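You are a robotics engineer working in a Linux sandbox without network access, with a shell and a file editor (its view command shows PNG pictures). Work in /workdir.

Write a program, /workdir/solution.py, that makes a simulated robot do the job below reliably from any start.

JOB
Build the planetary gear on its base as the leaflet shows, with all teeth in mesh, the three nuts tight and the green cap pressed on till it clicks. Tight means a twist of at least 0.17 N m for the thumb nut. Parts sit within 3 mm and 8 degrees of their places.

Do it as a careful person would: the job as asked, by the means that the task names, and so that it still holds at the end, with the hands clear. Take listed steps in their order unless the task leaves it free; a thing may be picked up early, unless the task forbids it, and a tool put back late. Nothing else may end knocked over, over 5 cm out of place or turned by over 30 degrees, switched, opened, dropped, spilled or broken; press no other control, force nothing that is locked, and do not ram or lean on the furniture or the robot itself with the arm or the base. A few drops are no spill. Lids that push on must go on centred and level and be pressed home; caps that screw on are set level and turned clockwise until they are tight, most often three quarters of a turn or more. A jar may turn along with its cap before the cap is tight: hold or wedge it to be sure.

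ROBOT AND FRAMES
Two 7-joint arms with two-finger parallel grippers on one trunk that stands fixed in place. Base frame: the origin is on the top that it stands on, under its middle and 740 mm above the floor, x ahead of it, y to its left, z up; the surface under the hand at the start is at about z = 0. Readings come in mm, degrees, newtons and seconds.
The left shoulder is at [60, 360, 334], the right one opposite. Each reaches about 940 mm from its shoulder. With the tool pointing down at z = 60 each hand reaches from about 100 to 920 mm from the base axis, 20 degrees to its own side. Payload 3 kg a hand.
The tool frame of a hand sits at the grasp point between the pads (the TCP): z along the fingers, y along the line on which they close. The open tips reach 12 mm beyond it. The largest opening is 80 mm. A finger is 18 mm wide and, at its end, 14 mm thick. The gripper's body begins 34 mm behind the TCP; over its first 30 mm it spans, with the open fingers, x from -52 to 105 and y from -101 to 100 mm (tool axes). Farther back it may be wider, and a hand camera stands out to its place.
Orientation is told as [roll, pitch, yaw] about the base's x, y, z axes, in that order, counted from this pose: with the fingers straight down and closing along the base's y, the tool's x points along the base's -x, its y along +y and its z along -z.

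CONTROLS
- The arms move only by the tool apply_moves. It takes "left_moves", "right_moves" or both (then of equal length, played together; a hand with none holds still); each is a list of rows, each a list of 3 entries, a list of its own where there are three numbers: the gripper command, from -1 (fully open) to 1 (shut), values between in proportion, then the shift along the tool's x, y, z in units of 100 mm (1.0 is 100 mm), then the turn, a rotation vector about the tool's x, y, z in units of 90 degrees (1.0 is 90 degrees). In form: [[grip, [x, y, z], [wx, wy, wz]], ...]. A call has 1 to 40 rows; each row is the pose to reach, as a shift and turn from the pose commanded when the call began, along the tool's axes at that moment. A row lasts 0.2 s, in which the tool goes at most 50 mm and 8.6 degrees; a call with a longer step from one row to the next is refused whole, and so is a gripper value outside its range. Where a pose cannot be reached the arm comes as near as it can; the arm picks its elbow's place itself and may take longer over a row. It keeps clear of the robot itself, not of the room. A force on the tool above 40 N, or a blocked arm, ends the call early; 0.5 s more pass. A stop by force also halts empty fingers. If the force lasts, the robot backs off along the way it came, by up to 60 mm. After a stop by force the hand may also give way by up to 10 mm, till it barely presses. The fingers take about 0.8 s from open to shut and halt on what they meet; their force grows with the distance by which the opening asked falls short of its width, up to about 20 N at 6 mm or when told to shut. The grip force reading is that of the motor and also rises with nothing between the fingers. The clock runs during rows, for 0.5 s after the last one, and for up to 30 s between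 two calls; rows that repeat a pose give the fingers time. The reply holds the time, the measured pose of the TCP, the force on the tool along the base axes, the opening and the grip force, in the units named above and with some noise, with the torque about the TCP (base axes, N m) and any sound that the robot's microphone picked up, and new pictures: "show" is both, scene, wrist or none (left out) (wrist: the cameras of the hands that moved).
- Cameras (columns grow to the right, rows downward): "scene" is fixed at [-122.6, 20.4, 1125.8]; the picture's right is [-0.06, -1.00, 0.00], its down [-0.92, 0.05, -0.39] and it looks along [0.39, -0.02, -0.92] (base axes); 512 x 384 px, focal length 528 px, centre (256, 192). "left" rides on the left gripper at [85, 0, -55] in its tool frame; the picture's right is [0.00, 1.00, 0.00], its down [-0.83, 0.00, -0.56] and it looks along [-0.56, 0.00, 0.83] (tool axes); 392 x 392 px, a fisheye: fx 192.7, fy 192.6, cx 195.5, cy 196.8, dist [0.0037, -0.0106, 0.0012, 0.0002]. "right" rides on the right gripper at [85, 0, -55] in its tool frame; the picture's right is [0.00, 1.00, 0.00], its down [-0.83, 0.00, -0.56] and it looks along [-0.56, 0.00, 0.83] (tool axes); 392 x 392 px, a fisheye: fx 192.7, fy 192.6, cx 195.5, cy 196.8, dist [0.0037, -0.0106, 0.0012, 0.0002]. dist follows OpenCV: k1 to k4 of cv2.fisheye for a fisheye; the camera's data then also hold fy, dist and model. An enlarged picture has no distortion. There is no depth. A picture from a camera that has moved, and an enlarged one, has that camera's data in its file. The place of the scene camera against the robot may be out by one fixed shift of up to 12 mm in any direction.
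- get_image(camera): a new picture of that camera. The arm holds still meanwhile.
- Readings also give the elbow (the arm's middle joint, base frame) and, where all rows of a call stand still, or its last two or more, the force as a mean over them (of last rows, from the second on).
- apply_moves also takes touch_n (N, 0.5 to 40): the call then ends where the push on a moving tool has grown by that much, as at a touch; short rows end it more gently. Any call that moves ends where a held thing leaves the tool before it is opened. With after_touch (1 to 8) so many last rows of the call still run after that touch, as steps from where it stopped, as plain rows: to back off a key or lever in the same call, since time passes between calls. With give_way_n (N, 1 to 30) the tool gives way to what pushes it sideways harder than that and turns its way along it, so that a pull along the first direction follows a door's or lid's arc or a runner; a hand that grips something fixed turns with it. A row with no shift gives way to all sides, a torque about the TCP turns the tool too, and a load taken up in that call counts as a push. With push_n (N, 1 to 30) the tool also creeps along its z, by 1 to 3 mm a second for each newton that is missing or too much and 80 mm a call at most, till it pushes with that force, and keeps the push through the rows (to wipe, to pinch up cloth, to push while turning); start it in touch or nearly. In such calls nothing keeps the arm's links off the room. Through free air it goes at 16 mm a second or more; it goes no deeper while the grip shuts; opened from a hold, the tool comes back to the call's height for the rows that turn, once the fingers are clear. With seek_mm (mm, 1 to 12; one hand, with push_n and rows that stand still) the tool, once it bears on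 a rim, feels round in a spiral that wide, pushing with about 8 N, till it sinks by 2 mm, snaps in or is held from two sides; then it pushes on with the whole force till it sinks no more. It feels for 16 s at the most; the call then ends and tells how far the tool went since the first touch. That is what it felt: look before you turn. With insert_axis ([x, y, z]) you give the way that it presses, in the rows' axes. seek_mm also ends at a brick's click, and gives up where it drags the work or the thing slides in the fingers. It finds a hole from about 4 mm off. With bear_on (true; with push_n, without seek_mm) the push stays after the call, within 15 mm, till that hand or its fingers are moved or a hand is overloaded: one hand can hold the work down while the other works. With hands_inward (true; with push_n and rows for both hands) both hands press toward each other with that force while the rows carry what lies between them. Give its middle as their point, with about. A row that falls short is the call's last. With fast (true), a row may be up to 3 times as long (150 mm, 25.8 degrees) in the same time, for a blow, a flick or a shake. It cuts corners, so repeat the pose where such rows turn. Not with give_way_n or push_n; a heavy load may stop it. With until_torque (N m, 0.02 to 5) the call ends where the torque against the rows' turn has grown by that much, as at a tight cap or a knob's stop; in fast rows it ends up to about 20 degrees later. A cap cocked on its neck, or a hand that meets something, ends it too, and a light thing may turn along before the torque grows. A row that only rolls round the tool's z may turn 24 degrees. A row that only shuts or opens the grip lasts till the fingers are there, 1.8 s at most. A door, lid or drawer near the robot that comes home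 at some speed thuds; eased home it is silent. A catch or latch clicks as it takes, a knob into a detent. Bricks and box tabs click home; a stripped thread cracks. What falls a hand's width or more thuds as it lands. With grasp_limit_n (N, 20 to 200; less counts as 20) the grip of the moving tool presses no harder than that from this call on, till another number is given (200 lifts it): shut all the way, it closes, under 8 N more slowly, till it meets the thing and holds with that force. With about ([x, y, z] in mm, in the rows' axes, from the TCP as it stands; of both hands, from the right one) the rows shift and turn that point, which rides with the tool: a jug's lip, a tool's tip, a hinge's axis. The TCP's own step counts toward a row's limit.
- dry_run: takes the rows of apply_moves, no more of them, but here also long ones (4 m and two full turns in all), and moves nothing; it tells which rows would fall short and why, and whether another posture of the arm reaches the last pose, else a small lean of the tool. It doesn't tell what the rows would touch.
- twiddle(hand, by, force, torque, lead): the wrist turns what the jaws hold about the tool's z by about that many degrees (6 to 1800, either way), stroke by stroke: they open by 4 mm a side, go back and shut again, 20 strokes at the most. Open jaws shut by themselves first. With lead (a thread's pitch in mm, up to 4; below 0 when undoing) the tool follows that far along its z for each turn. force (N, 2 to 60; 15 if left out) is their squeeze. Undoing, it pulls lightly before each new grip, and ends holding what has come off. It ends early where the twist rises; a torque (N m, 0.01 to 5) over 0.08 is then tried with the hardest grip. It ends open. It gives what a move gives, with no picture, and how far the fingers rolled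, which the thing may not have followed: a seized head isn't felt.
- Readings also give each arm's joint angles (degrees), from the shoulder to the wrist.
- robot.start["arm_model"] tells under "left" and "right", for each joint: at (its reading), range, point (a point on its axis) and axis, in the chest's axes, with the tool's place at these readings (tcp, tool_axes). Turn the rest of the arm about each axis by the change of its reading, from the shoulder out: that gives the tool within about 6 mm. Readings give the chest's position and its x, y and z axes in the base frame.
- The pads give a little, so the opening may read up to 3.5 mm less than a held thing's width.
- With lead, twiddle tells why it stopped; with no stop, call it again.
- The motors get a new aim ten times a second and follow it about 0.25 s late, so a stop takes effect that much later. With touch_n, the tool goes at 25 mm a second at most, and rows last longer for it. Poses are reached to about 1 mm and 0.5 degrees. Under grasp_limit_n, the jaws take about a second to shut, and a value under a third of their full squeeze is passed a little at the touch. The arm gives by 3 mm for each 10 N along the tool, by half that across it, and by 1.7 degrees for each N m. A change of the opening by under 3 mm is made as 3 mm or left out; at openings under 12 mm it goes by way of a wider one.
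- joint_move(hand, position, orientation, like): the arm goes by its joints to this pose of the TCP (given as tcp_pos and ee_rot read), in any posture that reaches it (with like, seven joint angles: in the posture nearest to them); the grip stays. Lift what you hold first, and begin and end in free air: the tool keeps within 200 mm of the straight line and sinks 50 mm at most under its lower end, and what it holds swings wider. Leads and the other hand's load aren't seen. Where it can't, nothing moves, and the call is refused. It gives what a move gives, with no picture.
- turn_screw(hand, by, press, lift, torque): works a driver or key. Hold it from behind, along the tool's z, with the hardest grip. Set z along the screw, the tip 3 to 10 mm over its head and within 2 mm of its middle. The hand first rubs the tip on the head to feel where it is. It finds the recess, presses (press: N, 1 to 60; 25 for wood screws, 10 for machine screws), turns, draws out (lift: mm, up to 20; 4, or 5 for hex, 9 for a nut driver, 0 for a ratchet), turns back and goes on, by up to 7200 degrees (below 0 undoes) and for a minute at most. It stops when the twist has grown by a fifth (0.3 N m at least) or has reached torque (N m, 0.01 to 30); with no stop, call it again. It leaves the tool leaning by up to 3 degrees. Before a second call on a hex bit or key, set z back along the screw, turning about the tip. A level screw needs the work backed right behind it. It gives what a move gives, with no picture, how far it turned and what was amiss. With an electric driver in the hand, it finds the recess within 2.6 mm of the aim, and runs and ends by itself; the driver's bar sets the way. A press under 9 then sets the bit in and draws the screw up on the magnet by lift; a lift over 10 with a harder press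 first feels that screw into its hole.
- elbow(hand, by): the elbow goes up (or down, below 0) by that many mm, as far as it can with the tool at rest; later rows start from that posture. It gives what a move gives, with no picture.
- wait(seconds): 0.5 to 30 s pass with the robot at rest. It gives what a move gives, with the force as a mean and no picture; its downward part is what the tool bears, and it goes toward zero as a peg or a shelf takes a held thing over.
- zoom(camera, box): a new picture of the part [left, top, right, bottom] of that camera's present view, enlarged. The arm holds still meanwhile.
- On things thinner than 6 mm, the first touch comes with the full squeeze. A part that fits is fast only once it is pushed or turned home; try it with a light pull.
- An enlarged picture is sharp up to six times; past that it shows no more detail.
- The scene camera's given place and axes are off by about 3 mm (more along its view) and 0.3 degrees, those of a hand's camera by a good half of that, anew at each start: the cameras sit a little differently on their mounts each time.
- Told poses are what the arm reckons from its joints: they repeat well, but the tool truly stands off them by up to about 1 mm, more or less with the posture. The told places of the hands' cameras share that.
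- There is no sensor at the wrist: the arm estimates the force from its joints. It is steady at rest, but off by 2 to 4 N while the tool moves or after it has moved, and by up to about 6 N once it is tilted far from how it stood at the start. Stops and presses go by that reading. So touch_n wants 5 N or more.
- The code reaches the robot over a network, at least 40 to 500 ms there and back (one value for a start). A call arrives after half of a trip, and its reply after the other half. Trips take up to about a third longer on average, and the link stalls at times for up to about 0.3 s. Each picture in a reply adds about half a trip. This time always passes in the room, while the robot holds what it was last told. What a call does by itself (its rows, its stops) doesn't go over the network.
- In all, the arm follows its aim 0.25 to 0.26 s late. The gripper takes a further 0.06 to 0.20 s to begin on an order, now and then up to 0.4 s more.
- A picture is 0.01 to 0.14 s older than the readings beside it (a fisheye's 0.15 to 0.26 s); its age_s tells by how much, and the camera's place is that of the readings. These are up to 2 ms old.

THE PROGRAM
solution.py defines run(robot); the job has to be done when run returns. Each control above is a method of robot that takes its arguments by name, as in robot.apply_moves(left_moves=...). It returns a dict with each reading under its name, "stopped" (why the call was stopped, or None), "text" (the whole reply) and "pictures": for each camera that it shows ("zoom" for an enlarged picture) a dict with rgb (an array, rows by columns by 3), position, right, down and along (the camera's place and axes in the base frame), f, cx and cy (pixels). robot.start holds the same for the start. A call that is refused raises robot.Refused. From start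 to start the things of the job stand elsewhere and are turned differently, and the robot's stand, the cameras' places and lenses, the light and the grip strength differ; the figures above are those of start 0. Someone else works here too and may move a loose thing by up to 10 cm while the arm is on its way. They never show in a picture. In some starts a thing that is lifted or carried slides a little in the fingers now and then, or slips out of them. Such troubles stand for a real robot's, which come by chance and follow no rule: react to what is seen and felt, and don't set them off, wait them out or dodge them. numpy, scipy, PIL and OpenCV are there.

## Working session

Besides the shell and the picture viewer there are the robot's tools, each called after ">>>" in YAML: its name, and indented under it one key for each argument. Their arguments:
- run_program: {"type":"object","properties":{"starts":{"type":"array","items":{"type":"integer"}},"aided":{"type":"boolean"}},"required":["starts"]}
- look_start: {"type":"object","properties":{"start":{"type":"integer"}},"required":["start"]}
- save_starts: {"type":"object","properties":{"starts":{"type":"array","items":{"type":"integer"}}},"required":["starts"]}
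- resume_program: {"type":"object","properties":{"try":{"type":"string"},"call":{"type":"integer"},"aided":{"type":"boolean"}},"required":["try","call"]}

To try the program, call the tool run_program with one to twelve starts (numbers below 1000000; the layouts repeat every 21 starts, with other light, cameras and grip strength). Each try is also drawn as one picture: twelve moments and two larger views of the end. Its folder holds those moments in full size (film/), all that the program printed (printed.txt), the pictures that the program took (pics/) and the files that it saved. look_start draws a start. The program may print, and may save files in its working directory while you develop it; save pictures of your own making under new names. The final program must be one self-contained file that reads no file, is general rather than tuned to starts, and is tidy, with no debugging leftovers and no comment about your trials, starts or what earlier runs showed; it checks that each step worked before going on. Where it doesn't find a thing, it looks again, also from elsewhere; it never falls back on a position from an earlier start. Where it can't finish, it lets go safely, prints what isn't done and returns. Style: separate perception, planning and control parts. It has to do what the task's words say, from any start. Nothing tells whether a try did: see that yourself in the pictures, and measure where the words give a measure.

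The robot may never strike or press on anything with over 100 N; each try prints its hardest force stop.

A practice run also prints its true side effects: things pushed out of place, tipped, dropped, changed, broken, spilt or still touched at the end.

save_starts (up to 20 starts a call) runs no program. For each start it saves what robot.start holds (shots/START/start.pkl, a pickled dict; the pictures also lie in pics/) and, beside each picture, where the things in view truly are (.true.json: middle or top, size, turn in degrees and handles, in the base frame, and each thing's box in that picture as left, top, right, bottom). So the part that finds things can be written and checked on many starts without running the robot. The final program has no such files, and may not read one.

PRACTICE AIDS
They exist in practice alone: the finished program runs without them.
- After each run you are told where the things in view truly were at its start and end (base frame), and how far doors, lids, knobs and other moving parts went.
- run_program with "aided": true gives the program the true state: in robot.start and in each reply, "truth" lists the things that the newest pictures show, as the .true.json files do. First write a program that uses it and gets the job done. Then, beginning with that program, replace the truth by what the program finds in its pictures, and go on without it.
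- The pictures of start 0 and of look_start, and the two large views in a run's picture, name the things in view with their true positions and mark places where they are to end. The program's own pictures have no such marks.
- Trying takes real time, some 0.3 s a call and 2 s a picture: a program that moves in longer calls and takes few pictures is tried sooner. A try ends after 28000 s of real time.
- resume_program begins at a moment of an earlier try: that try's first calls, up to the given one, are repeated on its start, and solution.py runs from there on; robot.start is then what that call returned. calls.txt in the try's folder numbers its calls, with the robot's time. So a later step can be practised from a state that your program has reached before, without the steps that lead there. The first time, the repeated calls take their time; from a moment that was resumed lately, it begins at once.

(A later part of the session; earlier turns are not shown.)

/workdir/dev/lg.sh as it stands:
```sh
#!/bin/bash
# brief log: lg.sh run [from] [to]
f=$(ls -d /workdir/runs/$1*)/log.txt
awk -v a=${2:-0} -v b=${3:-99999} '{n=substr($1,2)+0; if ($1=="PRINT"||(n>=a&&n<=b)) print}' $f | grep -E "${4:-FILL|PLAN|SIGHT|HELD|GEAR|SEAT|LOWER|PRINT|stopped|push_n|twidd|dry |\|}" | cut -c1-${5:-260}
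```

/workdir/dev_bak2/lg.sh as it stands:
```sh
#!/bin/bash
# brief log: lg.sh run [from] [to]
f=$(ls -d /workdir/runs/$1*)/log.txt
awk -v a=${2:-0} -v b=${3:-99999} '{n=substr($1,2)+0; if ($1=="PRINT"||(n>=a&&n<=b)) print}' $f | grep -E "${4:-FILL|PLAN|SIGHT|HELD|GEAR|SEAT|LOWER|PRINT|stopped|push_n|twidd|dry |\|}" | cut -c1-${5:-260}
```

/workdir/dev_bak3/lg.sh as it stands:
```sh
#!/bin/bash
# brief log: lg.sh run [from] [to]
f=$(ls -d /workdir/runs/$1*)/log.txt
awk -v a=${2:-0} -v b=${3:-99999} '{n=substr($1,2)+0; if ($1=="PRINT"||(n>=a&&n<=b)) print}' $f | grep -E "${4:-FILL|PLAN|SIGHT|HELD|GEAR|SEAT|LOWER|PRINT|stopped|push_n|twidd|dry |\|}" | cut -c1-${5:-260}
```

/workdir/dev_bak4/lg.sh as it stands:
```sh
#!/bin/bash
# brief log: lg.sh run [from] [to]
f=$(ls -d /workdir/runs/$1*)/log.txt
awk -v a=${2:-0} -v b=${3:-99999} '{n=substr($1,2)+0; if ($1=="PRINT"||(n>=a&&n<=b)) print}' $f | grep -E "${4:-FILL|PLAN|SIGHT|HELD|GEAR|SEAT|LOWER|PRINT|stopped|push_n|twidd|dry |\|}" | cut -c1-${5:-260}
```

```bash
cd /workdir; for r in runs/019_*; do [ -f $r/log.txt ] || continue; echo "== $r"; grep -E "PLAN (planet|sun|carrier|wheel|nut|cap|bridge|ring|bush)|LOWER" $r/log.txt | awk '/PLAN/{name=$4" "$5} /LOWER/{printf "%s:%s  ", name, $5} END{print ""}' | sed 's/ left//g; s/ right//g; s/planet /p/g; s/carrier /c/g'; grep -E "FILL" $r/log.txt | sed -n '1p;$p'; grep -E "NUT GAP|until_torque|push_n" $r/log.txt | cut -c1-330; done; ls runs | grep 019; ls -la --time-style=full-iso runs/019_*/calls.txt runs/019_*/solution.py
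```

```text
== runs/019_start105
bush:0.43  c1:3.9  c1:1.16  ring 1:0.13  p1b:-0.23  p1b:0.97  p1a:0.42  p1a:0.62  p1c:0.33  p1c:0.53  sun 1:0.73  c2:0.88  ring 2:0.76  p2c:-0.22  p2c:0.28  p2a:-0.1  p2a:0.7  p2b:-0.02  p2b:0.38  sun 2:0.72  bridge:1.8  nut a:6.9  nut b:7.21  nut c:6.79  wheel:3.97  wheel:4.07  wheel:0.97  cap:0.47  
[10 28] === FILL ['bush'] WALL 2.1 cpu 13
[713 1231] === FILL ['cap'] WALL 63.0 cpu 147
[558 894]   apply r 18 {'until_torque': 0.17} [368.5, -10.2, 96.5] [0.1, 0.2, 134.0] F [-0.4, -0.9, -1.6] T [0.15, 0.01, 0.07] o 23.8 q [9, 17, 36, 143, -23, 26, -69] stopped in row 4 (right hand): the torque grew by the amount asked; the commanded pose is now the measured one 
[559 894] NUT GAP 0.6
[601 1010]   apply l 18 {'until_torque': 0.17} [257.6, 52.9, 98.0] [-0.2, -0.1, -92.5] F [-1.6, -2.6, 1.6] T [0.14, -0.04, 0.14] o 23.8 q [29, 1, 28, 162, -1, 17, -35] stopped in row 4 (left hand): the torque grew by the amount asked; the commanded pose is now the measured one 
[602 1010] NUT GAP 1.2
[641 1116]   apply l 18 {'until_torque': 0.17} [257.0, -74.7, 96.4] [0.0, 0.0, -128.4] F [-0.9, -2.6, 1.7] T [0.12, -0.25, -0.1] o 23.6 q [28, 18, 34, 141, -23, 26, -46] stopped in row 6 (left hand): the torque grew by the amount asked; the commanded pose is now the measured one 
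[642 1116] NUT GAP 1.5
[753 1288]   apply l 15 {'push_n': 29.0} [295.6, -11.8, 123.0] [-0.1, -0.1, -40.2] F [-5.1, 4.1, 29.5] T [0.37, -0.1, 0.17] o 0.0 q [70, 6, -12, 149, 3, 26, 15]  
== runs/019_start108
bush:0.44  c1:1.44  ring 1:1.18  p1b:-0.16  p1b:0.74  p1a:-0.25  p1a:0.75  p1c:0.05  p1c:0.75  sun 1:0.79  c2:0.15  ring 2:-0.07  p2c:0.2  p2c:0.8  p2a:0.23  p2a:0.33  p2b:-0.49  p2b:0.51  sun 2:0.46  bridge:0.91  nut a:6.75  nut c:7.35  nut b:7.43  wheel:1.37  cap:0.55  
[10 27] === FILL ['bush'] WALL 2.1 cpu 13
[710 1332] === FILL ['cap'] WALL 60.7 cpu 211
[552 971]   apply l 18 {'until_torque': 0.17} [369.7, -9.4, 97.6] [0.2, -0.4, -134.7] F [2.1, -0.4, 1.3] T [0.05, 0.38, 0.11] o 23.8 q [8, 19, 38, 140, -25, 27, -67] stopped in row 9 (left hand): the torque grew by the amount asked; the commanded pose is now the measured one 
[553 971] NUT GAP 0.6
[595 1090]   apply r 18 {'until_torque': 0.17} [258.1, -73.8, 96.8] [0.0, -0.1, 108.3] F [-0.2, -0.3, -0.2] T [0.03, -0.02, -0.1] o 24.1 q [29, -1, 27, 165, 2, 16, -55] stopped in row 4 (right hand): the torque grew by the amount asked; the commanded pose is now the measured one 
[596 1090] NUT GAP 0.6
[637 1212]   apply l 18 {'until_torque': 0.17} [258.0, 54.4, 99.1] [0.0, 0.0, -93.8] F [1.2, 1.5, 2.1] T [-0.2, 0.11, -0.36] o 23.4 q [26, 0, 30, 163, -1, 17, -36] stopped in row 5 (left hand): the torque grew by the amount asked; the commanded pose is now the measured one 
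[638 1212] NUT GAP 0.9
[734 1370]   apply l 15 {'push_n': 29.0} [295.4, -10.5, 122.9] [-0.1, -0.1, -40.0] F [-3.0, 5.5, 27.1] T [-0.09, 0.4, 0.15] o 0.0 q [20, 7, 36, 149, -9, 26, 24]  
== runs/019_start114
bush:0.39  c1:1.7  ring 1:0.43  p1b:0.15  p1b:0.45  p1c:-0.15  p1c:0.65  p1a:0.53  p1a:0.83  sun 1:0.81  c2:0.78  ring 2:0.17  p2c:-0.5  p2c:-0.0  p2a:0.54  p2a:0.74  p2b:-0.34  p2b:0.56  sun 2:0.82  bridge:0.73  nut a:7.36  nut c:6.9  nut b:6.96  wheel:0.56  cap:0.33  
[11 30] === FILL ['bush'] WALL 2.2 cpu 13
[648 1132] === FILL ['cap'] WALL 54.7 cpu 104
[482 756]   apply l 18 {'until_torque': 0.17} [369.1, 89.1, 96.8] [0.0, -0.3, -79.2] F [0.1, 1.1, 1.8] T [-0.13, 0.22, -0.13] o 23.4 q [16, 7, 23, 154, -8, 19, -32] stopped in row 4 (left hand): the torque grew by the amount asked; the commanded pose is now the measured one 
[483 756] NUT GAP 1.2
[541 907]   apply l 18 {'until_torque': 0.17} [258.5, 27.9, 97.8] [0.1, -0.3, -104.8] F [0.9, -0.3, 2.0] T [-0.1, 0.0, -0.06] o 23.8 q [26, 4, 32, 158, -7, 18, -41] stopped in row 6 (left hand): the torque grew by the amount asked; the commanded pose is now the measured one 
[542 907] NUT GAP 0.6
[599 1050]   apply r 18 {'until_torque': 0.17} [257.7, 154.1, 96.6] [-0.3, -0.1, 159.7] F [0.6, 3.2, 0.9] T [-0.08, 0.13, -0.42] o 23.8 q [19, 35, 49, 124, -43, 39, -62] stopped in row 5 (right hand): the torque grew by the amount asked; the commanded pose is now the measured one 
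[600 1050] NUT GAP 0.3
[672 1170]   apply l 15 {'push_n': 29.0} [296.1, 88.6, 123.2] [0.2, -0.3, -30.2] F [-1.5, 2.0, 27.2] T [0.02, 0.38, 0.05] o 0.0 q [12, -7, 40, 164, 11, 22, 11]  
== runs/019_start120
bush:1.14  c1:1.38  ring 1:0.41  p1c:0.44  p1c:0.74  p1b:0.37  p1b:0.17  p1a:-0.17  p1a:0.73  sun 1:0.61  c2:0.72  ring 2:2.67  ring 2:0.32  p2a:-0.01  p2a:0.89  p2c:0.0  p2c:0.8  p2b:0.12  p2b:0.32  sun 2:0.86  bridge:24.31  bridge:0.76  nut a:7.52  nut c:7.47  nut b:6.93  wheel:1.02  cap:0.18  
[10 27] === FILL ['bush'] WALL 2.0 cpu 12
[639 1159] === FILL ['cap'] WALL 56.4 cpu 129
[514 867]   apply l 18 {'until_torque': 0.17} [368.6, -10.7, 97.1] [-0.1, -0.1, -104.1] F [1.1, -3.5, -3.3] T [0.48, 0.15, -0.04] o 23.8 q [18, 17, 29, 140, -19, 26, -40] stopped in row 5 (left hand): the torque grew by the amount asked; the commanded pose is now the measured one 
[515 867] NUT GAP 1.2
[556 983]   apply r 18 {'until_torque': 0.17} [257.8, -73.0, 96.8] [0.1, -0.1, 107.1] F [1.9, 1.7, 0.3] T [0.01, 0.06, -0.24] o 23.8 q [28, -1, 28, 165, 2, 16, -53] stopped in row 4 (right hand): the torque grew by the amount asked; the commanded pose is now the measured one 
[557 983] NUT GAP 0.6
[599 1104]   apply l 18 {'until_torque': 0.17} [257.8, 54.5, 95.9] [-0.1, 0.3, -95.9] F [1.2, -2.3, -3.8] T [0.32, 0.14, -0.1] o 23.8 q [28, 1, 29, 162, -3, 17, -37] stopped in row 5 (left hand): the torque grew by the amount asked; the commanded pose is now the measured one 
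[600 1104] NUT GAP 1.2
[663 1191]   apply l 15 {'push_n': 29.0} [295.9, -11.2, 121.4] [0.1, -0.3, -50.3] F [-4.5, 2.2, 28.9] T [0.95, 0.21, 0.03] o 0.0 q [44, 6, 13, 149, -3, 25, 10]  heard: snap
019_start105
019_start108
019_start114
019_start120
-rw-r--r-- 1 agent agent  16927 1970-01-01 00:00:00.000000000 +0000 runs/019_start105/calls.txt
-rw-r--r-- 1 agent agent 114146 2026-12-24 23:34:58.727752965 +0000 runs/019_start105/solution.py
-rw-r--r-- 1 agent agent  16495 1970-01-01 00:00:00.000000000 +0000 runs/019_start108/calls.txt
-rw-r--r-- 1 agent agent 114146 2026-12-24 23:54:29.718789903 +0000 runs/019_start108/solution.py
-rw-r--r-- 1 agent agent  15052 1970-01-01 00:00:00.000000000 +0000 runs/019_start114/calls.txt
-rw-r--r-- 1 agent agent 114146 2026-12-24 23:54:36.218956222 +0000 runs/019_start114/solution.py
-rw-r--r-- 1 agent agent  14896 1970-01-01 00:00:00.000000000 +0000 runs/019_start120/calls.txt
-rw-r--r-- 1 agent agent 114146 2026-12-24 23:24:14.279860691 +0000 runs/019_start120/solution.py
```

View /workdir/runs/019_start120/film.png

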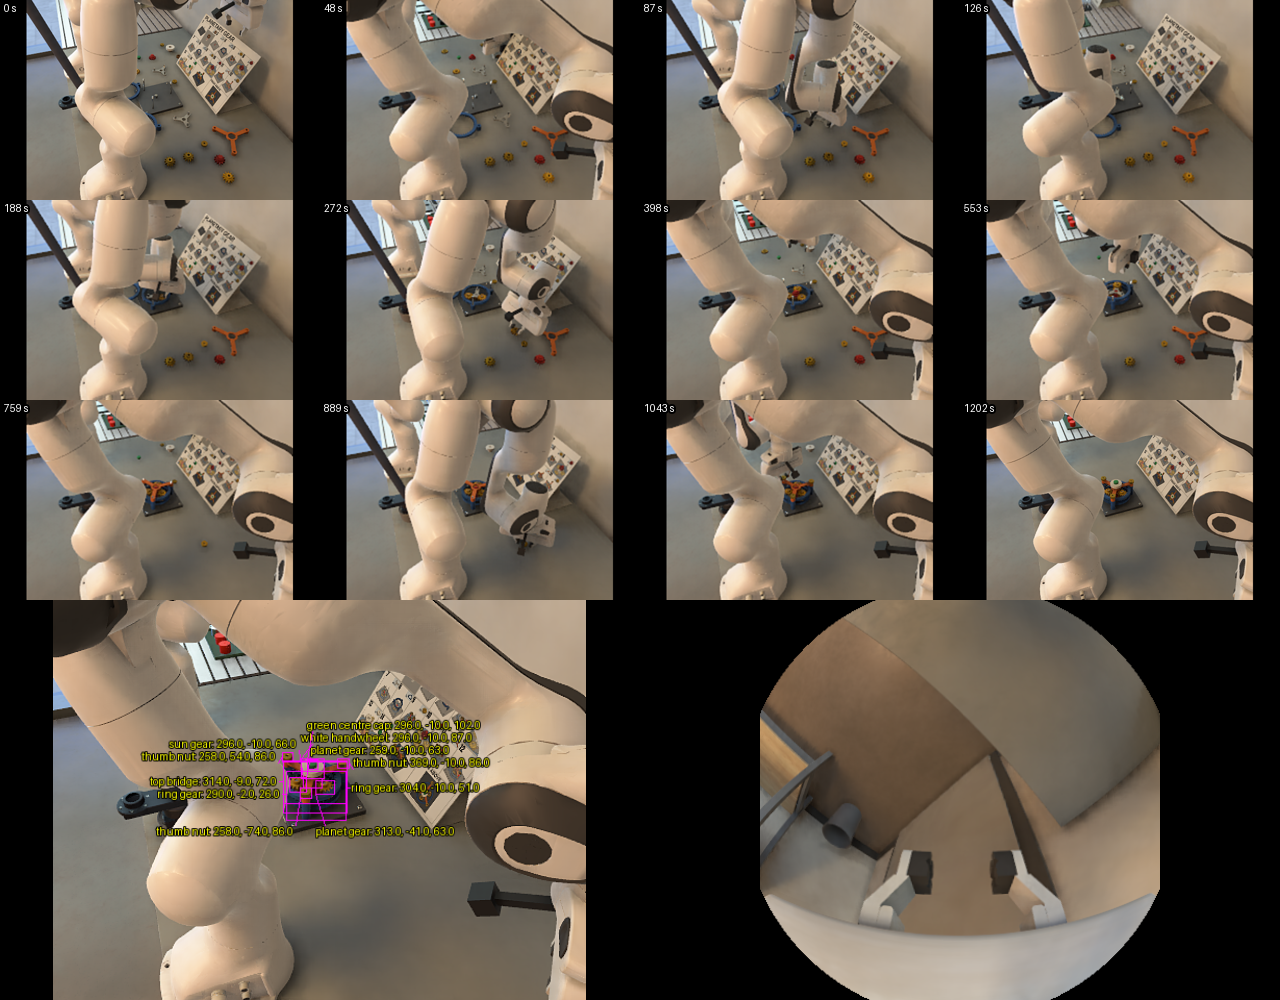

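```bash
cd /workdir; for r in 019_start105 019_start108 019_start114 019_start120 017_start39 016_start13; do echo "== $r"; tac runs/$r/log.txt | sed '/HELD cap/q' | tac | grep -E "apply|LOWER|SEAT" | cut -c1-300 | sed -E 's/ q \[[^]]*\]//; s/ T \[[^]]*\]//'; done; grep -h "heard" runs/01[2-9]*/log.txt | sed -E 's/ q \[[^]]*\]//; s/ T \[[^]]*\]//' | grep -v thud | cut -c1-260
```

```text
== 019_start105
[744 1274]   apply l 2  [294.9, -10.6, 126.7] [0.0, 0.1, -40.3] F [-1.6, -1.7, 0.9] o 20.7  
[744 1274] SEAT [294.43 -10.58 115.53] [  0.13  -0.01 -40.44]
[745 1275]   apply l 2  [294.9, -10.6, 122.7] [0.1, 0.0, -40.3] F [-1.4, -1.8, 1.4] o 20.7  
[746 1277]   apply l 7 {'touch_n': 5.0} [294.5, -10.7, 115.9] [0.1, 0.0, -40.8] F [-2.1, -0.8, 2.1] o 20.7  
[747 1278]   apply l 1 {'touch_n': 8.0} [294.5, -10.7, 116.0] [0.0, 0.0, -40.8] F [-2.1, -0.8, 2.0] o 20.7  
[747 1278] LOWER short 0.47 off [ 0.07 -0.12  0.47]
[748 1279]   apply l 1  [294.5, -10.7, 116.0] [0.0, 0.0, -40.8] F [-2.1, -0.8, 2.1] o 28.7  
[749 1280]   apply l 4  [294.0, -10.7, 144.2] [0.1, 0.0, -40.8] F [-1.2, -2.2, 0.5] o 28.7  
[750 1281]   apply l 1  [294.1, -10.6, 144.8] [0.1, 0.0, -40.8] F [-1.6, -1.7, 0.8] o 0.0  
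[751 1282]   apply l 2  [294.8, -11.0, 132.9] [0.1, 0.0, -40.8] F [-1.0, -1.7, 1.8] o 0.0  
[752 1284]   apply l 6 {'touch_n': 6.0} [294.6, -11.0, 123.5] [0.0, 0.0, -40.3] F [-1.4, -1.8, 2.0] o 0.0 stopped in row 6 (left hand): the force on the tool changed by as much heard: snap
[753 1288]   apply l 15 {'push_n': 29.0} [295.6, -11.8, 123.0] [-0.1, -0.1, -40.2] F [-5.1, 4.1, 29.5] o 0.0  
[754 1290]   apply l 6  [294.7, -10.8, 142.1] [0.0, 0.0, -40.3] F [-1.7, -2.8, -1.0] o 0.0  
[755 1291]   apply l 7  [294.1, -11.1, 200.7] [0.1, 0.0, -40.3] F [-0.8, -2.8, -0.3] o 0.0  
[756 1297]   apply l 24  [343.4, 641.9, 300.9] [-0.2, 0.0, 45.1] F [0.6, -3.2, 1.4] o 0.0  
== 019_start108
[725 1354]   apply l 2  [293.9, -9.3, 127.8] [0.2, 0.4, -39.9] F [2.4, 0.3, 1.4] o 20.5  
[725 1354] SEAT [294.41  -9.01 116.25] [  0.1    0.36 -39.96]
[726 1356]   apply l 3  [294.5, -9.0, 123.7] [0.2, 0.4, -39.9] F [1.2, 0.1, 0.7] o 20.5  
[727 1358]   apply l 8 {'touch_n': 5.0} [294.1, -8.7, 116.7] [0.2, 0.4, -39.9] F [1.6, 1.2, 1.8] o 20.9  
[728 1358]   apply l 1 {'touch_n': 8.0} [294.0, -8.6, 116.8] [0.2, 0.4, -39.9] F [1.6, 1.2, 1.8] o 20.9  
[728 1358] LOWER short 0.55 off [-0.41  0.41  0.55]
[729 1360]   apply l 1  [294.0, -8.6, 116.7] [0.2, 0.4, -39.9] F [1.4, 1.3, 1.8] o 28.8  
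[730 1361]   apply l 4  [293.9, -8.6, 145.0] [0.2, 0.4, -39.9] F [1.1, 1.2, -0.6] o 28.8  
[731 1363]   apply l 1  [294.0, -8.5, 144.9] [-0.2, 0.1, -39.9] F [-0.2, 1.0, -0.6] o 0.0  
[732 1364]   apply l 3  [294.1, -8.4, 132.7] [-0.2, 0.1, -39.9] F [-0.3, 1.2, 2.0] o 0.0  
[733 1366]   apply l 6 {'touch_n': 6.0} [294.1, -8.9, 123.2] [-0.2, 0.1, -39.9] F [1.6, 2.1, 3.1] o 0.0 stopped in row 6 (left hand): the force on the tool changed by as much heard: snap
[734 1370]   apply l 15 {'push_n': 29.0} [295.4, -10.5, 122.9] [-0.1, -0.1, -40.0] F [-3.0, 5.5, 27.1] o 0.0  
[735 1371]   apply l 5  [294.5, -8.7, 143.3] [-0.1, 0.0, -40.0] F [2.8, 1.4, -0.2] o 0.0  
[736 1373]   apply l 7  [293.9, -9.2, 200.6] [-0.1, 0.0, -39.9] F [0.9, 1.1, -1.0] o 0.0  
[737 1379]   apply l 24  [344.0, 642.8, 300.9] [0.0, -0.3, 44.8] F [2.5, 0.0, 0.5] o 0.0  
== 019_start114
[663 1155]   apply l 2  [294.6, 90.2, 127.2] [0.0, 0.3, -30.2] F [0.4, -1.2, 2.9] o 20.8  
[663 1155] SEAT [294.23  90.18 115.77] [  0.09   0.21 -30.16]
[664 1157]   apply l 3  [294.5, 90.3, 123.0] [0.0, 0.3, -30.2] F [1.0, -1.0, 2.3] o 20.8  
[665 1159]   apply l 7 {'touch_n': 5.0} [294.6, 90.3, 116.1] [0.0, 0.3, -30.2] F [0.2, -1.2, 1.4] o 20.8  
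[666 1159]   apply l 1 {'touch_n': 8.0} [294.6, 90.3, 116.1] [0.0, 0.3, -30.2] F [0.2, -1.1, 1.4] o 20.8  
[666 1159] LOWER short 0.33 off [0.37 0.12 0.33]
[667 1161]   apply l 1  [294.6, 90.3, 116.1] [0.0, 0.3, -30.2] F [0.4, -1.1, 1.5] o 28.7  
[668 1162]   apply l 4  [294.2, 90.3, 144.4] [0.0, 0.3, -30.2] F [-0.5, -0.7, 1.5] o 28.7  
[669 1164]   apply l 1  [295.4, 90.1, 145.2] [0.2, -0.2, -30.2] F [-0.2, -1.3, 0.7] o 0.0  
[670 1165]   apply l 2  [294.7, 90.2, 133.8] [0.2, -0.1, -30.2] F [-0.3, -0.4, 2.6] o 0.0  
[671 1167]   apply l 7 {'touch_n': 6.0} [295.0, 89.8, 123.2] [0.2, -0.2, -30.2] F [0.6, 0.6, 4.3] o 0.0 stopped in row 7 (left hand): the force on the tool changed by as much heard: snap
[672 1170]   apply l 15 {'push_n': 29.0} [296.1, 88.6, 123.2] [0.2, -0.3, -30.2] F [-1.5, 2.0, 27.2] o 0.0  
[673 1172]   apply l 5  [294.0, 90.4, 144.6] [0.2, -0.2, -30.2] F [1.7, -0.5, 1.3] o 0.0  
[674 1174]   apply l 7  [294.5, 90.3, 200.4] [0.2, -0.2, -30.2] F [1.0, -0.4, 1.5] o 0.0  
[675 1179]   apply l 21  [343.0, 643.3, 298.2] [0.2, 0.6, 45.2] F [0.6, -1.1, 2.1] o 0.0  
== 019_start120
[654 1178]   apply l 2  [294.8, -10.2, 127.5] [0.0, 0.1, -50.2] F [0.7, -3.9, -1.9] o 20.5  
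[654 1178] SEAT [295.14  -9.72 115.72] [  0.02   0.1  -50.32]
[655 1179]   apply l 3  [295.1, -9.5, 122.6] [-0.1, 0.1, -50.1] F [1.5, -3.8, -1.6] o 20.5  
[656 1181]   apply l 7 {'touch_n': 5.0} [294.8, -9.6, 115.7] [0.0, 0.2, -50.7] F [2.1, -4.2, -2.6] o 20.5  
[657 1182]   apply l 1 {'touch_n': 8.0} [294.8, -9.7, 115.9] [0.0, 0.1, -50.7] F [2.0, -4.2, -2.6] o 20.5  
[657 1182] LOWER short 0.18 off [-0.34  0.02  0.18]
[658 1182]   apply l 1  [294.8, -9.7, 115.9] [0.0, 0.1, -50.7] F [2.0, -4.1, -2.6] o 28.4  
[659 1184]   apply l 4  [294.9, -9.4, 144.3] [-0.1, 0.1, -50.6] F [2.1, -4.4, -3.9] o 28.4  
[660 1185]   apply l 1  [294.9, -9.4, 144.1] [0.0, 0.1, -50.6] F [2.1, -4.4, -4.0] o 0.0  
[661 1186]   apply l 2  [294.8, -9.8, 133.3] [0.0, 0.2, -50.7] F [0.7, -5.2, -2.5] o 0.0  
[662 1188]   apply l 7 {'touch_n': 6.0} [295.0, -10.6, 123.1] [0.1, -0.3, -50.2] F [0.4, -3.7, 3.0] o 0.0  
[663 1191]   apply l 15 {'push_n': 29.0} [295.9, -11.2, 121.4] [0.1, -0.3, -50.3] F [-4.5, 2.2, 28.9] o 0.0  heard: snap
[664 1193]   apply l 5  [294.6, -9.3, 139.2] [0.1, -0.2, -50.3] F [0.8, -4.0, -2.7] o 0.0  
[665 1195]   apply l 8  [294.6, -10.2, 200.4] [0.1, -0.2, -50.3] F [0.2, -2.7, -1.5] o 0.0  
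[666 1201]   apply l 24  [343.0, 642.7, 301.0] [0.1, 0.2, 45.0] F [2.2, -2.3, -2.6] o 0.0  
== 017_start39
[671 1212] SEAT [293.1   -8.91 116.2 ] [  0.08  -0.02 -39.83]
[672 1214]   apply l 2  [292.9, -8.8, 127.0] [0.2, 0.2, -39.8] F [0.3, 0.0, -2.2] o 21.0  
[673 1215]   apply l 2  [292.9, -8.3, 122.7] [0.0, -0.3, -39.8] F [0.1, -0.1, -1.1] o 21.0  
[674 1217]   apply l 6 {'touch_n': 5.0} [293.1, -9.2, 116.6] [0.0, -0.2, -39.8] F [-0.3, -0.4, -0.6] o 21.0  
[675 1218]   apply l 1 {'touch_n': 8.0} [293.1, -9.1, 116.6] [0.1, -0.2, -39.8] F [-0.3, -0.4, -0.7] o 21.0  
[675 1218] LOWER short 0.4 off [-0.   -0.19  0.4 ]
[676 1220]   apply l 1  [293.1, -9.1, 116.5] [0.1, -0.2, -39.8] F [-0.4, -0.4, -0.6] o 28.8  
[677 1222]   apply l 4  [292.8, -9.0, 145.0] [0.0, -0.2, -39.8] F [1.0, 0.5, -1.5] o 28.8  
[678 1222]   apply l 1  [293.5, -10.3, 144.9] [0.1, -0.2, -39.8] F [0.4, 0.6, -1.4] o 0.0  
[679 1224]   apply l 2  [293.5, -10.1, 133.1] [0.1, -0.2, -39.9] F [1.3, 0.7, -0.5] o 0.0  
[680 1226]   apply l 6 {'touch_n': 6.0} [294.6, -9.6, 123.3] [0.1, -0.1, -39.8] F [0.9, 0.3, 0.4] o 0.0 stopped in row 6 (left hand): the force on the tool changed by as much heard: snap
[681 1230]   apply l 15 {'push_n': 29.0} [294.8, -10.5, 122.9] [-0.1, -0.1, -39.8] F [1.5, 3.7, 29.2] o 0.0  
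[682 1232]   apply l 6  [294.0, -9.5, 142.5] [-0.1, 0.2, -39.8] F [-0.2, -0.1, -1.5] o 0.0  
[684 1234]   apply l 8  [328.5, -39.0, 152.4] [0.1, -0.2, -39.9] F [-0.7, 1.1, -1.3] o 0.0  
[686 1237]   apply l 1  [328.5, -38.9, 152.4] [0.1, -0.3, -39.9] F [-0.8, 1.1, -1.3] o 8.1  
[687 1239]   apply l 7  [328.7, -38.7, 199.7] [0.1, -0.3, -39.9] F [0.3, 0.3, -2.8] o 8.1  
[688 1245]   apply l 24  [342.1, 642.7, 300.0] [0.0, -0.1, 45.1] F [2.1, -0.6, -1.4] o 8.1  
== 016_start13
[652 1243] SEAT [296.05  -9.27 114.96] [  0.1    0.16 -40.09]
[653 1246]   apply l 2  [295.5, -9.8, 125.8] [0.0, 0.1, -40.3] F [-1.6, 0.1, -0.3] o 20.8  stops so far: 1, the hardest at 40 N
[654 1247]   apply l 2  [296.8, -9.1, 122.9] [0.0, 0.1, -40.2] F [-0.7, -0.2, -0.9] o 20.8  stops so far: 1, the hardest at 40 N
[655 1249]   apply l 7 {'touch_n': 5.0} [295.6, -9.2, 115.4] [0.0, 0.1, -40.2] F [-1.6, -0.6, -1.8] o 20.8  stops so far: 1, the hardest at 40 N
[656 1250]   apply l 1 {'touch_n': 8.0} [295.6, -9.2, 115.4] [0.0, 0.1, -40.2] F [-1.6, -0.7, -1.8] o 20.8  stops so far: 1, the hardest at 40 N
[656 1250] LOWER short 0.44 off [-0.45  0.07  0.44]
[657 1252]   apply l 1  [295.5, -9.3, 115.4] [0.4, -0.1, -40.2] F [-0.9, -0.9, -0.7] o 28.9  stops so far: 1, the hardest at 40 N
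[658 1253]   apply l 4  [295.3, -9.2, 143.2] [0.4, 0.0, -40.2] F [-1.9, -0.3, -0.1] o 28.9  stops so far: 1, the hardest at 40 N
[659 1254]   apply l 1  [295.0, -8.4, 144.9] [0.4, 0.0, -40.2] F [-1.6, -0.7, -0.2] o 0.0  stops so far: 1, the hardest at 40 N
[660 1256]   apply l 3  [295.0, -8.8, 132.8] [0.0, 0.2, -40.2] F [-2.2, -1.3, -0.7] o 0.0  stops so far: 1, the hardest at 40 N
[661 1258]   apply l 7 {'touch_n': 6.0} [295.7, -9.4, 123.3] [0.0, 0.2, -40.2] F [-1.9, -0.2, 0.3] o 0.0 stopped in row 7 (left hand): the force on the tool changed by as much heard: snap | stops so far: 1, the hardest at 40 N
[662 1262]   apply l 15 {'push_n': 29.0} [296.1, -10.9, 122.9] [0.1, 0.0, -39.8] F [-4.3, 4.4, 28.4] o 0.0  stops so far: 1, the hardest at 40 N
[663 1264]   apply l 6  [294.5, -9.1, 144.5] [0.0, 0.1, -39.7] F [-2.3, 0.4, -1.2] o 0.0  stops so far: 1, the hardest at 40 N
[665 1267]   apply l 8  [328.7, -38.2, 151.8] [0.0, 0.0, -40.2] F [-1.1, 0.3, -1.8] o 0.0  stops so far: 1, the hardest at 40 N
[667 1270]   apply l 1  [328.6, -38.1, 151.8] [0.0, 0.0, -40.2] F [-1.1, 0.3, -1.8] o 7.9  stops so far: 1, the hardest at 40 N
[668 1272]   apply l 7  [328.8, -38.3, 200.4] [0.0, 0.0, -40.2] F [-1.2, 0.5, -1.6] o 7.9  stops so far: 1, the hardest at 40 N
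[669 1278]   apply l 24  [345.0, 642.6, 299.4] [-0.3, 0.0, 45.1] F [-0.7, -0.2, -1.0] o 7.9  stops so far: 1, the hardest at 40 N
[596 1709]   apply l 6 {'touch_n': 6.0} [295.8, 90.0, 125.3] [-0.5, 20.6, -30.1] F [1.6, -0.2, -1.2] o 0.0 q7 9.6 stopped in row 6 (left hand): the force on the tool changed by as much heard: snap
[666 1138]   apply l 15 {'push_n': 29.0} [297.0, 87.1, 121.9] [0.2, 0.0, -29.8] F [-0.1, 1.3, 27.3] o 0.0  heard: snap
[661 1258]   apply l 7 {'touch_n': 6.0} [295.7, -9.4, 123.3] [0.0, 0.2, -40.2] F [-1.9, -0.2, 0.3] o 0.0 stopped in row 7 (left hand): the force on the tool changed by as much heard: snap | stops so far: 1, the hardest at 40 N
[680 1226]   apply l 6 {'touch_n': 6.0} [294.6, -9.6, 123.3] [0.1, -0.1, -39.8] F [0.9, 0.3, 0.4] o 0.0 stopped in row 6 (left hand): the force on the tool changed by as much heard: snap
[752 1284]   apply l 6 {'touch_n': 6.0} [294.6, -11.0, 123.5] [0.0, 0.0, -40.3] F [-1.4, -1.8, 2.0] o 0.0 stopped in row 6 (left hand): the force on the tool changed by as much heard: snap
[733 1366]   apply l 6 {'touch_n': 6.0} [294.1, -8.9, 123.2] [-0.2, 0.1, -39.9] F [1.6, 2.1, 3.1] o 0.0 stopped in row 6 (left hand): the force on the tool changed by as much heard: snap
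[671 1167]   apply l 7 {'touch_n': 6.0} [295.0, 89.8, 123.2] [0.2, -0.2, -30.2] F [0.6, 0.6, 4.3] o 0.0 stopped in row 7 (left hand): the force on the tool changed by as much heard: snap
[663 1191]   apply l 15 {'push_n': 29.0} [295.9, -11.2, 121.4] [0.1, -0.3, -50.3] F [-4.5, 2.2, 28.9] o 0.0  heard: snap
```

```bash
cd /workdir; s() { dev/lg.sh $1 $2 $3 "." ${4:-250} | grep -v "^PRINT" | sed -E 's/ T \[[^]]*\]//'; }; echo "=== 108 bush"; s 019_start108 10 75; 
```

```text
=== 108 bush
[10 27]   zoom {'camera': 'right', 'box': [111, 37, 276, 203]}
[10 27] GEAR cpu 0.1 base 0.68 [295.1  -10.22   2.21] yaw 0.23 tilt 0.02 moved [ 2.1   1.71 -0.04]
[10 27] === FILL ['bush'] WALL 2.1 cpu 13
[11 30]   apply r 7  [321.5, 22.7, 199.3] [0.0, -0.1, 49.9] F [0.6, -0.3, 0.3] o 79.9 q [28, -3, 28, 143, 2, 39, 4]  
[12 36]   apply r 24  [343.0, -643.1, 299.4] [0.0, -0.2, -44.8] F [1.0, 0.4, -0.4] o 79.9 q [-26, -25, -19, 148, -9, 56, 7]  
[13 37]   joint r 0 {'hand': 'right', 'position': [343.042712474619, -643.042712474619, 300.0], 'orientation': [0.0, 0.0, -45.00000000000001], 'like': [-44.99999999999999, -20, 0, 145, 0, 55, 0]} [342.9, -643.2, 299.5] [0.0, -0.1, -44.8] F [1.1, 0.0,
[15 37] PLAN relay bush left cost 11.5 lean -24 tilt 0>0 [570.92 232.09  16.82] [526. -14.  17. -46.] -> [480.03 329.74  16.82] [421.  -4.  17. -46.]
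[16 42]   apply l 20  [560.5, 249.7, 62.6] [0.1, -24.1, -59.9] F [0.9, -0.7, 1.7] o 42.8 q [-19, 27, 33, 138, 51, 5, -101]  
[17 42]   zoom {'camera': 'left', 'box': [157, 155, 232, 230]}
[17 42] SIGHT bush support 0.95 [571.01 234.07   0.  ] yaw 0.0 tilt 0.0 moved [0.12 1.93 0.  ]
[19 42] PLAN relay bush left cost 12.4 lean -24 tilt 0>0 [571.03 234.03  16.82] [526. -14.  17. -46.] -> [480.03 329.74  16.82] [421.  -4.  17. -46.]
[20 46]   apply l 11  [565.3, 243.6, 41.5] [0.1, -24.1, -60.0] F [0.4, 1.0, 1.9] o 42.8 q [-20, 32, 34, 136, 50, 2, -102]  
[21 47]   apply l 2  [567.3, 239.9, 31.9] [0.1, -24.0, -59.9] F [1.3, 0.6, 1.9] o 42.8 q [-19, 34, 34, 135, 50, 1, -102]  
[22 48]   apply l 4 {'touch_n': 8.0} [570.9, 234.3, 16.7] [0.1, -24.1, -60.0] F [0.3, -1.0, 1.6] o 42.8 q [-18, 37, 34, 133, 49, -1, -102]  
[23 50]   apply l 2  [570.9, 234.3, 16.8] [0.1, -24.1, -60.0] F [0.3, -1.1, 1.7] o 26.6 q [-18, 37, 34, 133, 49, -1, -102]  
[24 53]   apply l 15  [480.1, 330.5, 47.2] [-0.1, -24.3, -50.2] F [1.1, -0.1, 0.7] o 26.6 q [-32, 24, 39, 145, 94, 3, -142]  
[25 54]   apply l 8 {'touch_n': 6.0} [479.7, 330.5, 44.4] [-0.1, -24.3, -50.2] F [1.5, 0.2, 1.3] o 26.6 q [-32, 24, 39, 144, 96, 3, -144] stopped in row 3 (left hand): the force on the tool changed by as much 
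[26 56]   apply l 1  [479.7, 330.4, 44.3] [-0.1, -24.3, -50.2] F [1.3, 0.2, 0.8] o 34.9 q [-32, 24, 39, 144, 96, 3, -144]  
[27 57]   apply l 5  [467.7, 344.6, 85.8] [-0.1, -24.3, -50.2] F [0.0, -2.2, -0.2] o 34.9 q [-34, 11, 39, 153, 81, 10, -126]  
[27 57] === FILL ['bush'] WALL 3.3 cpu 15
[29 60]   apply l 12  [480.6, 330.5, 160.3] [-0.2, 0.1, -19.1] F [0.6, 0.0, 0.1] o 34.9 q [-33, -4, 38, 152, 5, 31, -19]  
[30 62]   apply l 1  [480.6, 330.5, 160.3] [0.2, 0.1, -19.1] F [0.6, -0.8, 0.5] o 79.9 q [-33, -4, 38, 152, 4, 31, -18]  
[31 62]   zoom {'camera': 'left', 'box': [151, 116, 236, 200]}
[33 66]   apply l 15  [479.9, 330.6, 160.5] [0.1, 0.1, -109.2] F [2.2, 1.0, 0.1] o 79.9 q [-26, -4, 31, 152, 4, 31, -108]  
[34 66]   apply l 1  [479.9, 330.6, 160.4] [0.1, 0.1, -109.1] F [2.2, 1.0, 0.0] o 79.9 q [-26, -4, 31, 152, 4, 31, -108]  
[35 66]   zoom {'camera': 'left', 'box': [153, 116, 237, 201]}
[35 66] HUNT bush 25.0 support 0.82 cpu 2 middle [496.57 313.64   4.5 ] [496.57 313.64   0.  ] yaw -4.9 tilt 0.0 moved [ 16.57 -16.14   0.  ] TRUTH []
[37 72]   apply l 15  [496.7, 314.3, 160.2] [-0.3, 0.2, -21.1] F [1.0, -0.5, 0.8] o 79.9 q [-26, -1, 32, 149, 1, 32, -16]  
[38 73]   apply l 1  [496.7, 314.3, 160.2] [-0.3, 0.2, -21.1] F [1.0, -0.5, 0.9] o 79.9 q [-26, -1, 32, 149, 1, 32, -16]  
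[39 73]   zoom {'camera': 'left', 'box': [159, 120, 231, 192]}
[41 77]   apply l 15  [497.1, 314.2, 160.1] [0.1, 0.0, 68.8] F [1.3, 0.6, 0.9] o 79.9 q [-25, -1, 31, 149, 0, 32, 74]  
[42 78]   apply l 1  [497.1, 314.2, 160.1] [0.1, 0.0, 68.8] F [1.3, 0.6, 0.8] o 79.9 q [-25, -1, 31, 149, 0, 32, 74]  
[43 78]   zoom {'camera': 'left', 'box': [158, 120, 231, 191]}
[43 78] HUNT bush 6.0 support 0.76 cpu 1 middle [496.72 313.28   4.5 ] [496.72 313.28   0.  ] yaw -1.9 tilt 0.0 moved [ 0.15 -0.37  0.  ] TRUTH []
[45 78] PLAN bush left cost 6.6 lean 0.0 tilt 0>0 [496.72 313.28  14.2 ] [ 439.   -6.   14. -106.] -> [295.09 -10.22  28.41] [438. -58.  28. -62.]
[47 84]   apply l 22  [489.3, 293.1, 92.6] [0.0, 0.1, -89.4] F [1.5, 0.5, 2.2] o 42.8 q [-33, 13, 38, 149, -22, 22, -65]  
[48 86]   apply l 8  [487.3, 290.5, 79.3] [0.1, 0.1, -111.9] F [2.0, -0.9, 1.5] o 42.8 q [-34, 16, 38, 148, -29, 21, -81]  
[49 86]   zoom {'camera': 'left', 'box': [158, 126, 231, 200]}
[49 86] SIGHT bush support 0.97 [496.81 314.05   0.  ] yaw -1.9 tilt 0.0 moved [0.08 0.78 0.  ]
[51 86] PLAN bush left cost 6.6 lean 0.0 tilt 0>0 [496.81 314.05  14.2 ] [ 439.   -6.   14. -106.] -> [295.09 -10.22  28.41] [438. -58.  28. -62.]
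[52 89]   apply l 7  [496.8, 314.6, 41.4] [0.1, 0.1, -111.9] F [1.8, -1.0, 1.7] o 42.8 q [-30, 24, 28, 145, -39, 18, -77]  
[53 90]   apply l 2  [496.4, 314.4, 30.8] [-0.3, 0.2, -111.9] F [1.3, -0.1, 3.2] o 42.8 q [-28, 25, 26, 144, -41, 17, -76]  
[54 91]   apply l 4 {'touch_n': 8.0} [497.5, 314.5, 29.8] [-0.1, 0.1, -111.9] F [1.8, 0.2, 0.6] o 42.8 q [-28, 26, 26, 144, -42, 17, -76] stopped in row 2 (left hand): the force on the tool changed by as much 
[55 94]   apply l 10  [496.9, 314.4, 200.6] [0.1, 0.1, -111.9] F [2.0, -0.9, -0.5] o 42.8 q [-44, -10, 51, 148, 12, 39, -115]  
[56 99]   apply l 21  [429.9, 301.5, 330.7] [0.0, 20.0, -0.3] F [3.2, -1.4, 0.0] o 79.9 q [-61, -38, 59, 134, 27, 90, -19]  
[57 102]   apply r 15  [428.8, -299.6, 329.9] [-0.4, 19.8, -0.1] F [-0.2, 1.5, 0.8] o 79.9 q [-14, -19, 20, 135, 8, 82, 2]  
[58 102]   get_image {'camera': 'left'}
[59 102]   get_image {'camera': 'right'}
[60 115]   apply r 15  [343.2, -643.2, 299.9] [-0.1, -0.2, -44.9] F [1.8, 1.2, -0.6] o 79.9 q [-40, -24, -4, 148, -2, 55, 2]  
[61 118]   apply l 12  [429.9, 110.6, 210.5] [-0.2, 19.9, 0.1] F [0.1, 0.1, 1.1] o 79.9 q [-66, -35, 91, 130, 43, 77, -1]  
[62 118]   get_image {'camera': 'left'}
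[63 134]   apply l 20  [343.7, 643.9, 299.1] [-0.4, 0.1, 45.0] F [2.5, -1.0, 1.1] o 79.9 q [-98, -36, 50, 146, 31, 63, -25]  
[64 136]   joint l 0 {'hand': 'left', 'position': [343.042712474619, 642.642712474619, 300.0], 'orientation': [0.0, 0.0, 45.00000000000001], 'like': [-44.99999999999999, -20, 0, 145, 0, 55, 0]} [343.1, 643.0, 299.6] [0.1, -0.1, 44.9] F [0.8, 0.8, 1.9
[65 140]   apply r 19  [427.9, -130.1, 209.2] [-0.2, 19.9, -0.1] F [1.3, 1.8, 0.7] o 79.9 q [-3, 1, 32, 135, 10, 62, 23]  
[66 140]   get_image {'camera': 'right'}
[67 157]   apply r 19  [342.5, -642.8, 299.6] [0.0, -0.3, -44.7] F [1.3, 0.6, -1.4] o 79.9 q [-40, -24, -4, 148, -2, 55, 2]  
[68 160]   apply l 13  [450.3, 409.6, 220.4] [0.1, 20.0, 0.0] F [0.2, 0.1, 1.4] o 79.9 q [-22, -6, 16, 140, -1, 65, -6]  
[69 160]   get_image {'camera': 'left'}
[70 178]   apply l 13  [342.4, 643.2, 300.3] [0.1, 0.0, 45.1] F [2.7, -1.0, 1.2] o 79.9 q [-44, -24, -1, 148, -1, 56, 1]  
[71 181]   apply r 13  [449.2, -430.5, 219.6] [-0.3, 19.7, 0.0] F [2.1, 1.2, -0.7] o 79.9 q [-20, -6, 11, 140, -2, 65, -8]  
[72 181]   get_image {'camera': 'right'}
[73 200]   apply r 13  [342.5, -642.8, 299.8] [0.0, -0.3, -44.8] F [1.1, 0.0, -0.3] o 79.9 q [-42, -24, -3, 148, -2, 55, 1]  
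[74 205]   apply l 22  [379.4, 49.3, 259.8] [0.0, 19.8, -0.2] F [1.2, 0.1, 0.9] o 79.9 q [0, -5, 39, 132, 16, 68, 30]  
[75 205]   get_image {'camera': 'left'}
[75 205] SURVEY base [295.09 -10.22   2.21] yaw 0.2 tilt 0.0 leaflet [496. -15.   4.] [('ring', [249.0, 169.0], -5), ('ring', [149.0, -190.0], 30), ('bridge', [441.0, -343.0], 0), ('wheel', [179.0, 59.0], 0), ('planet', [324.0, 304.0], -15), ('planet
[75 205] === FILL ['bush'] WALL 9.7 cpu 98
```

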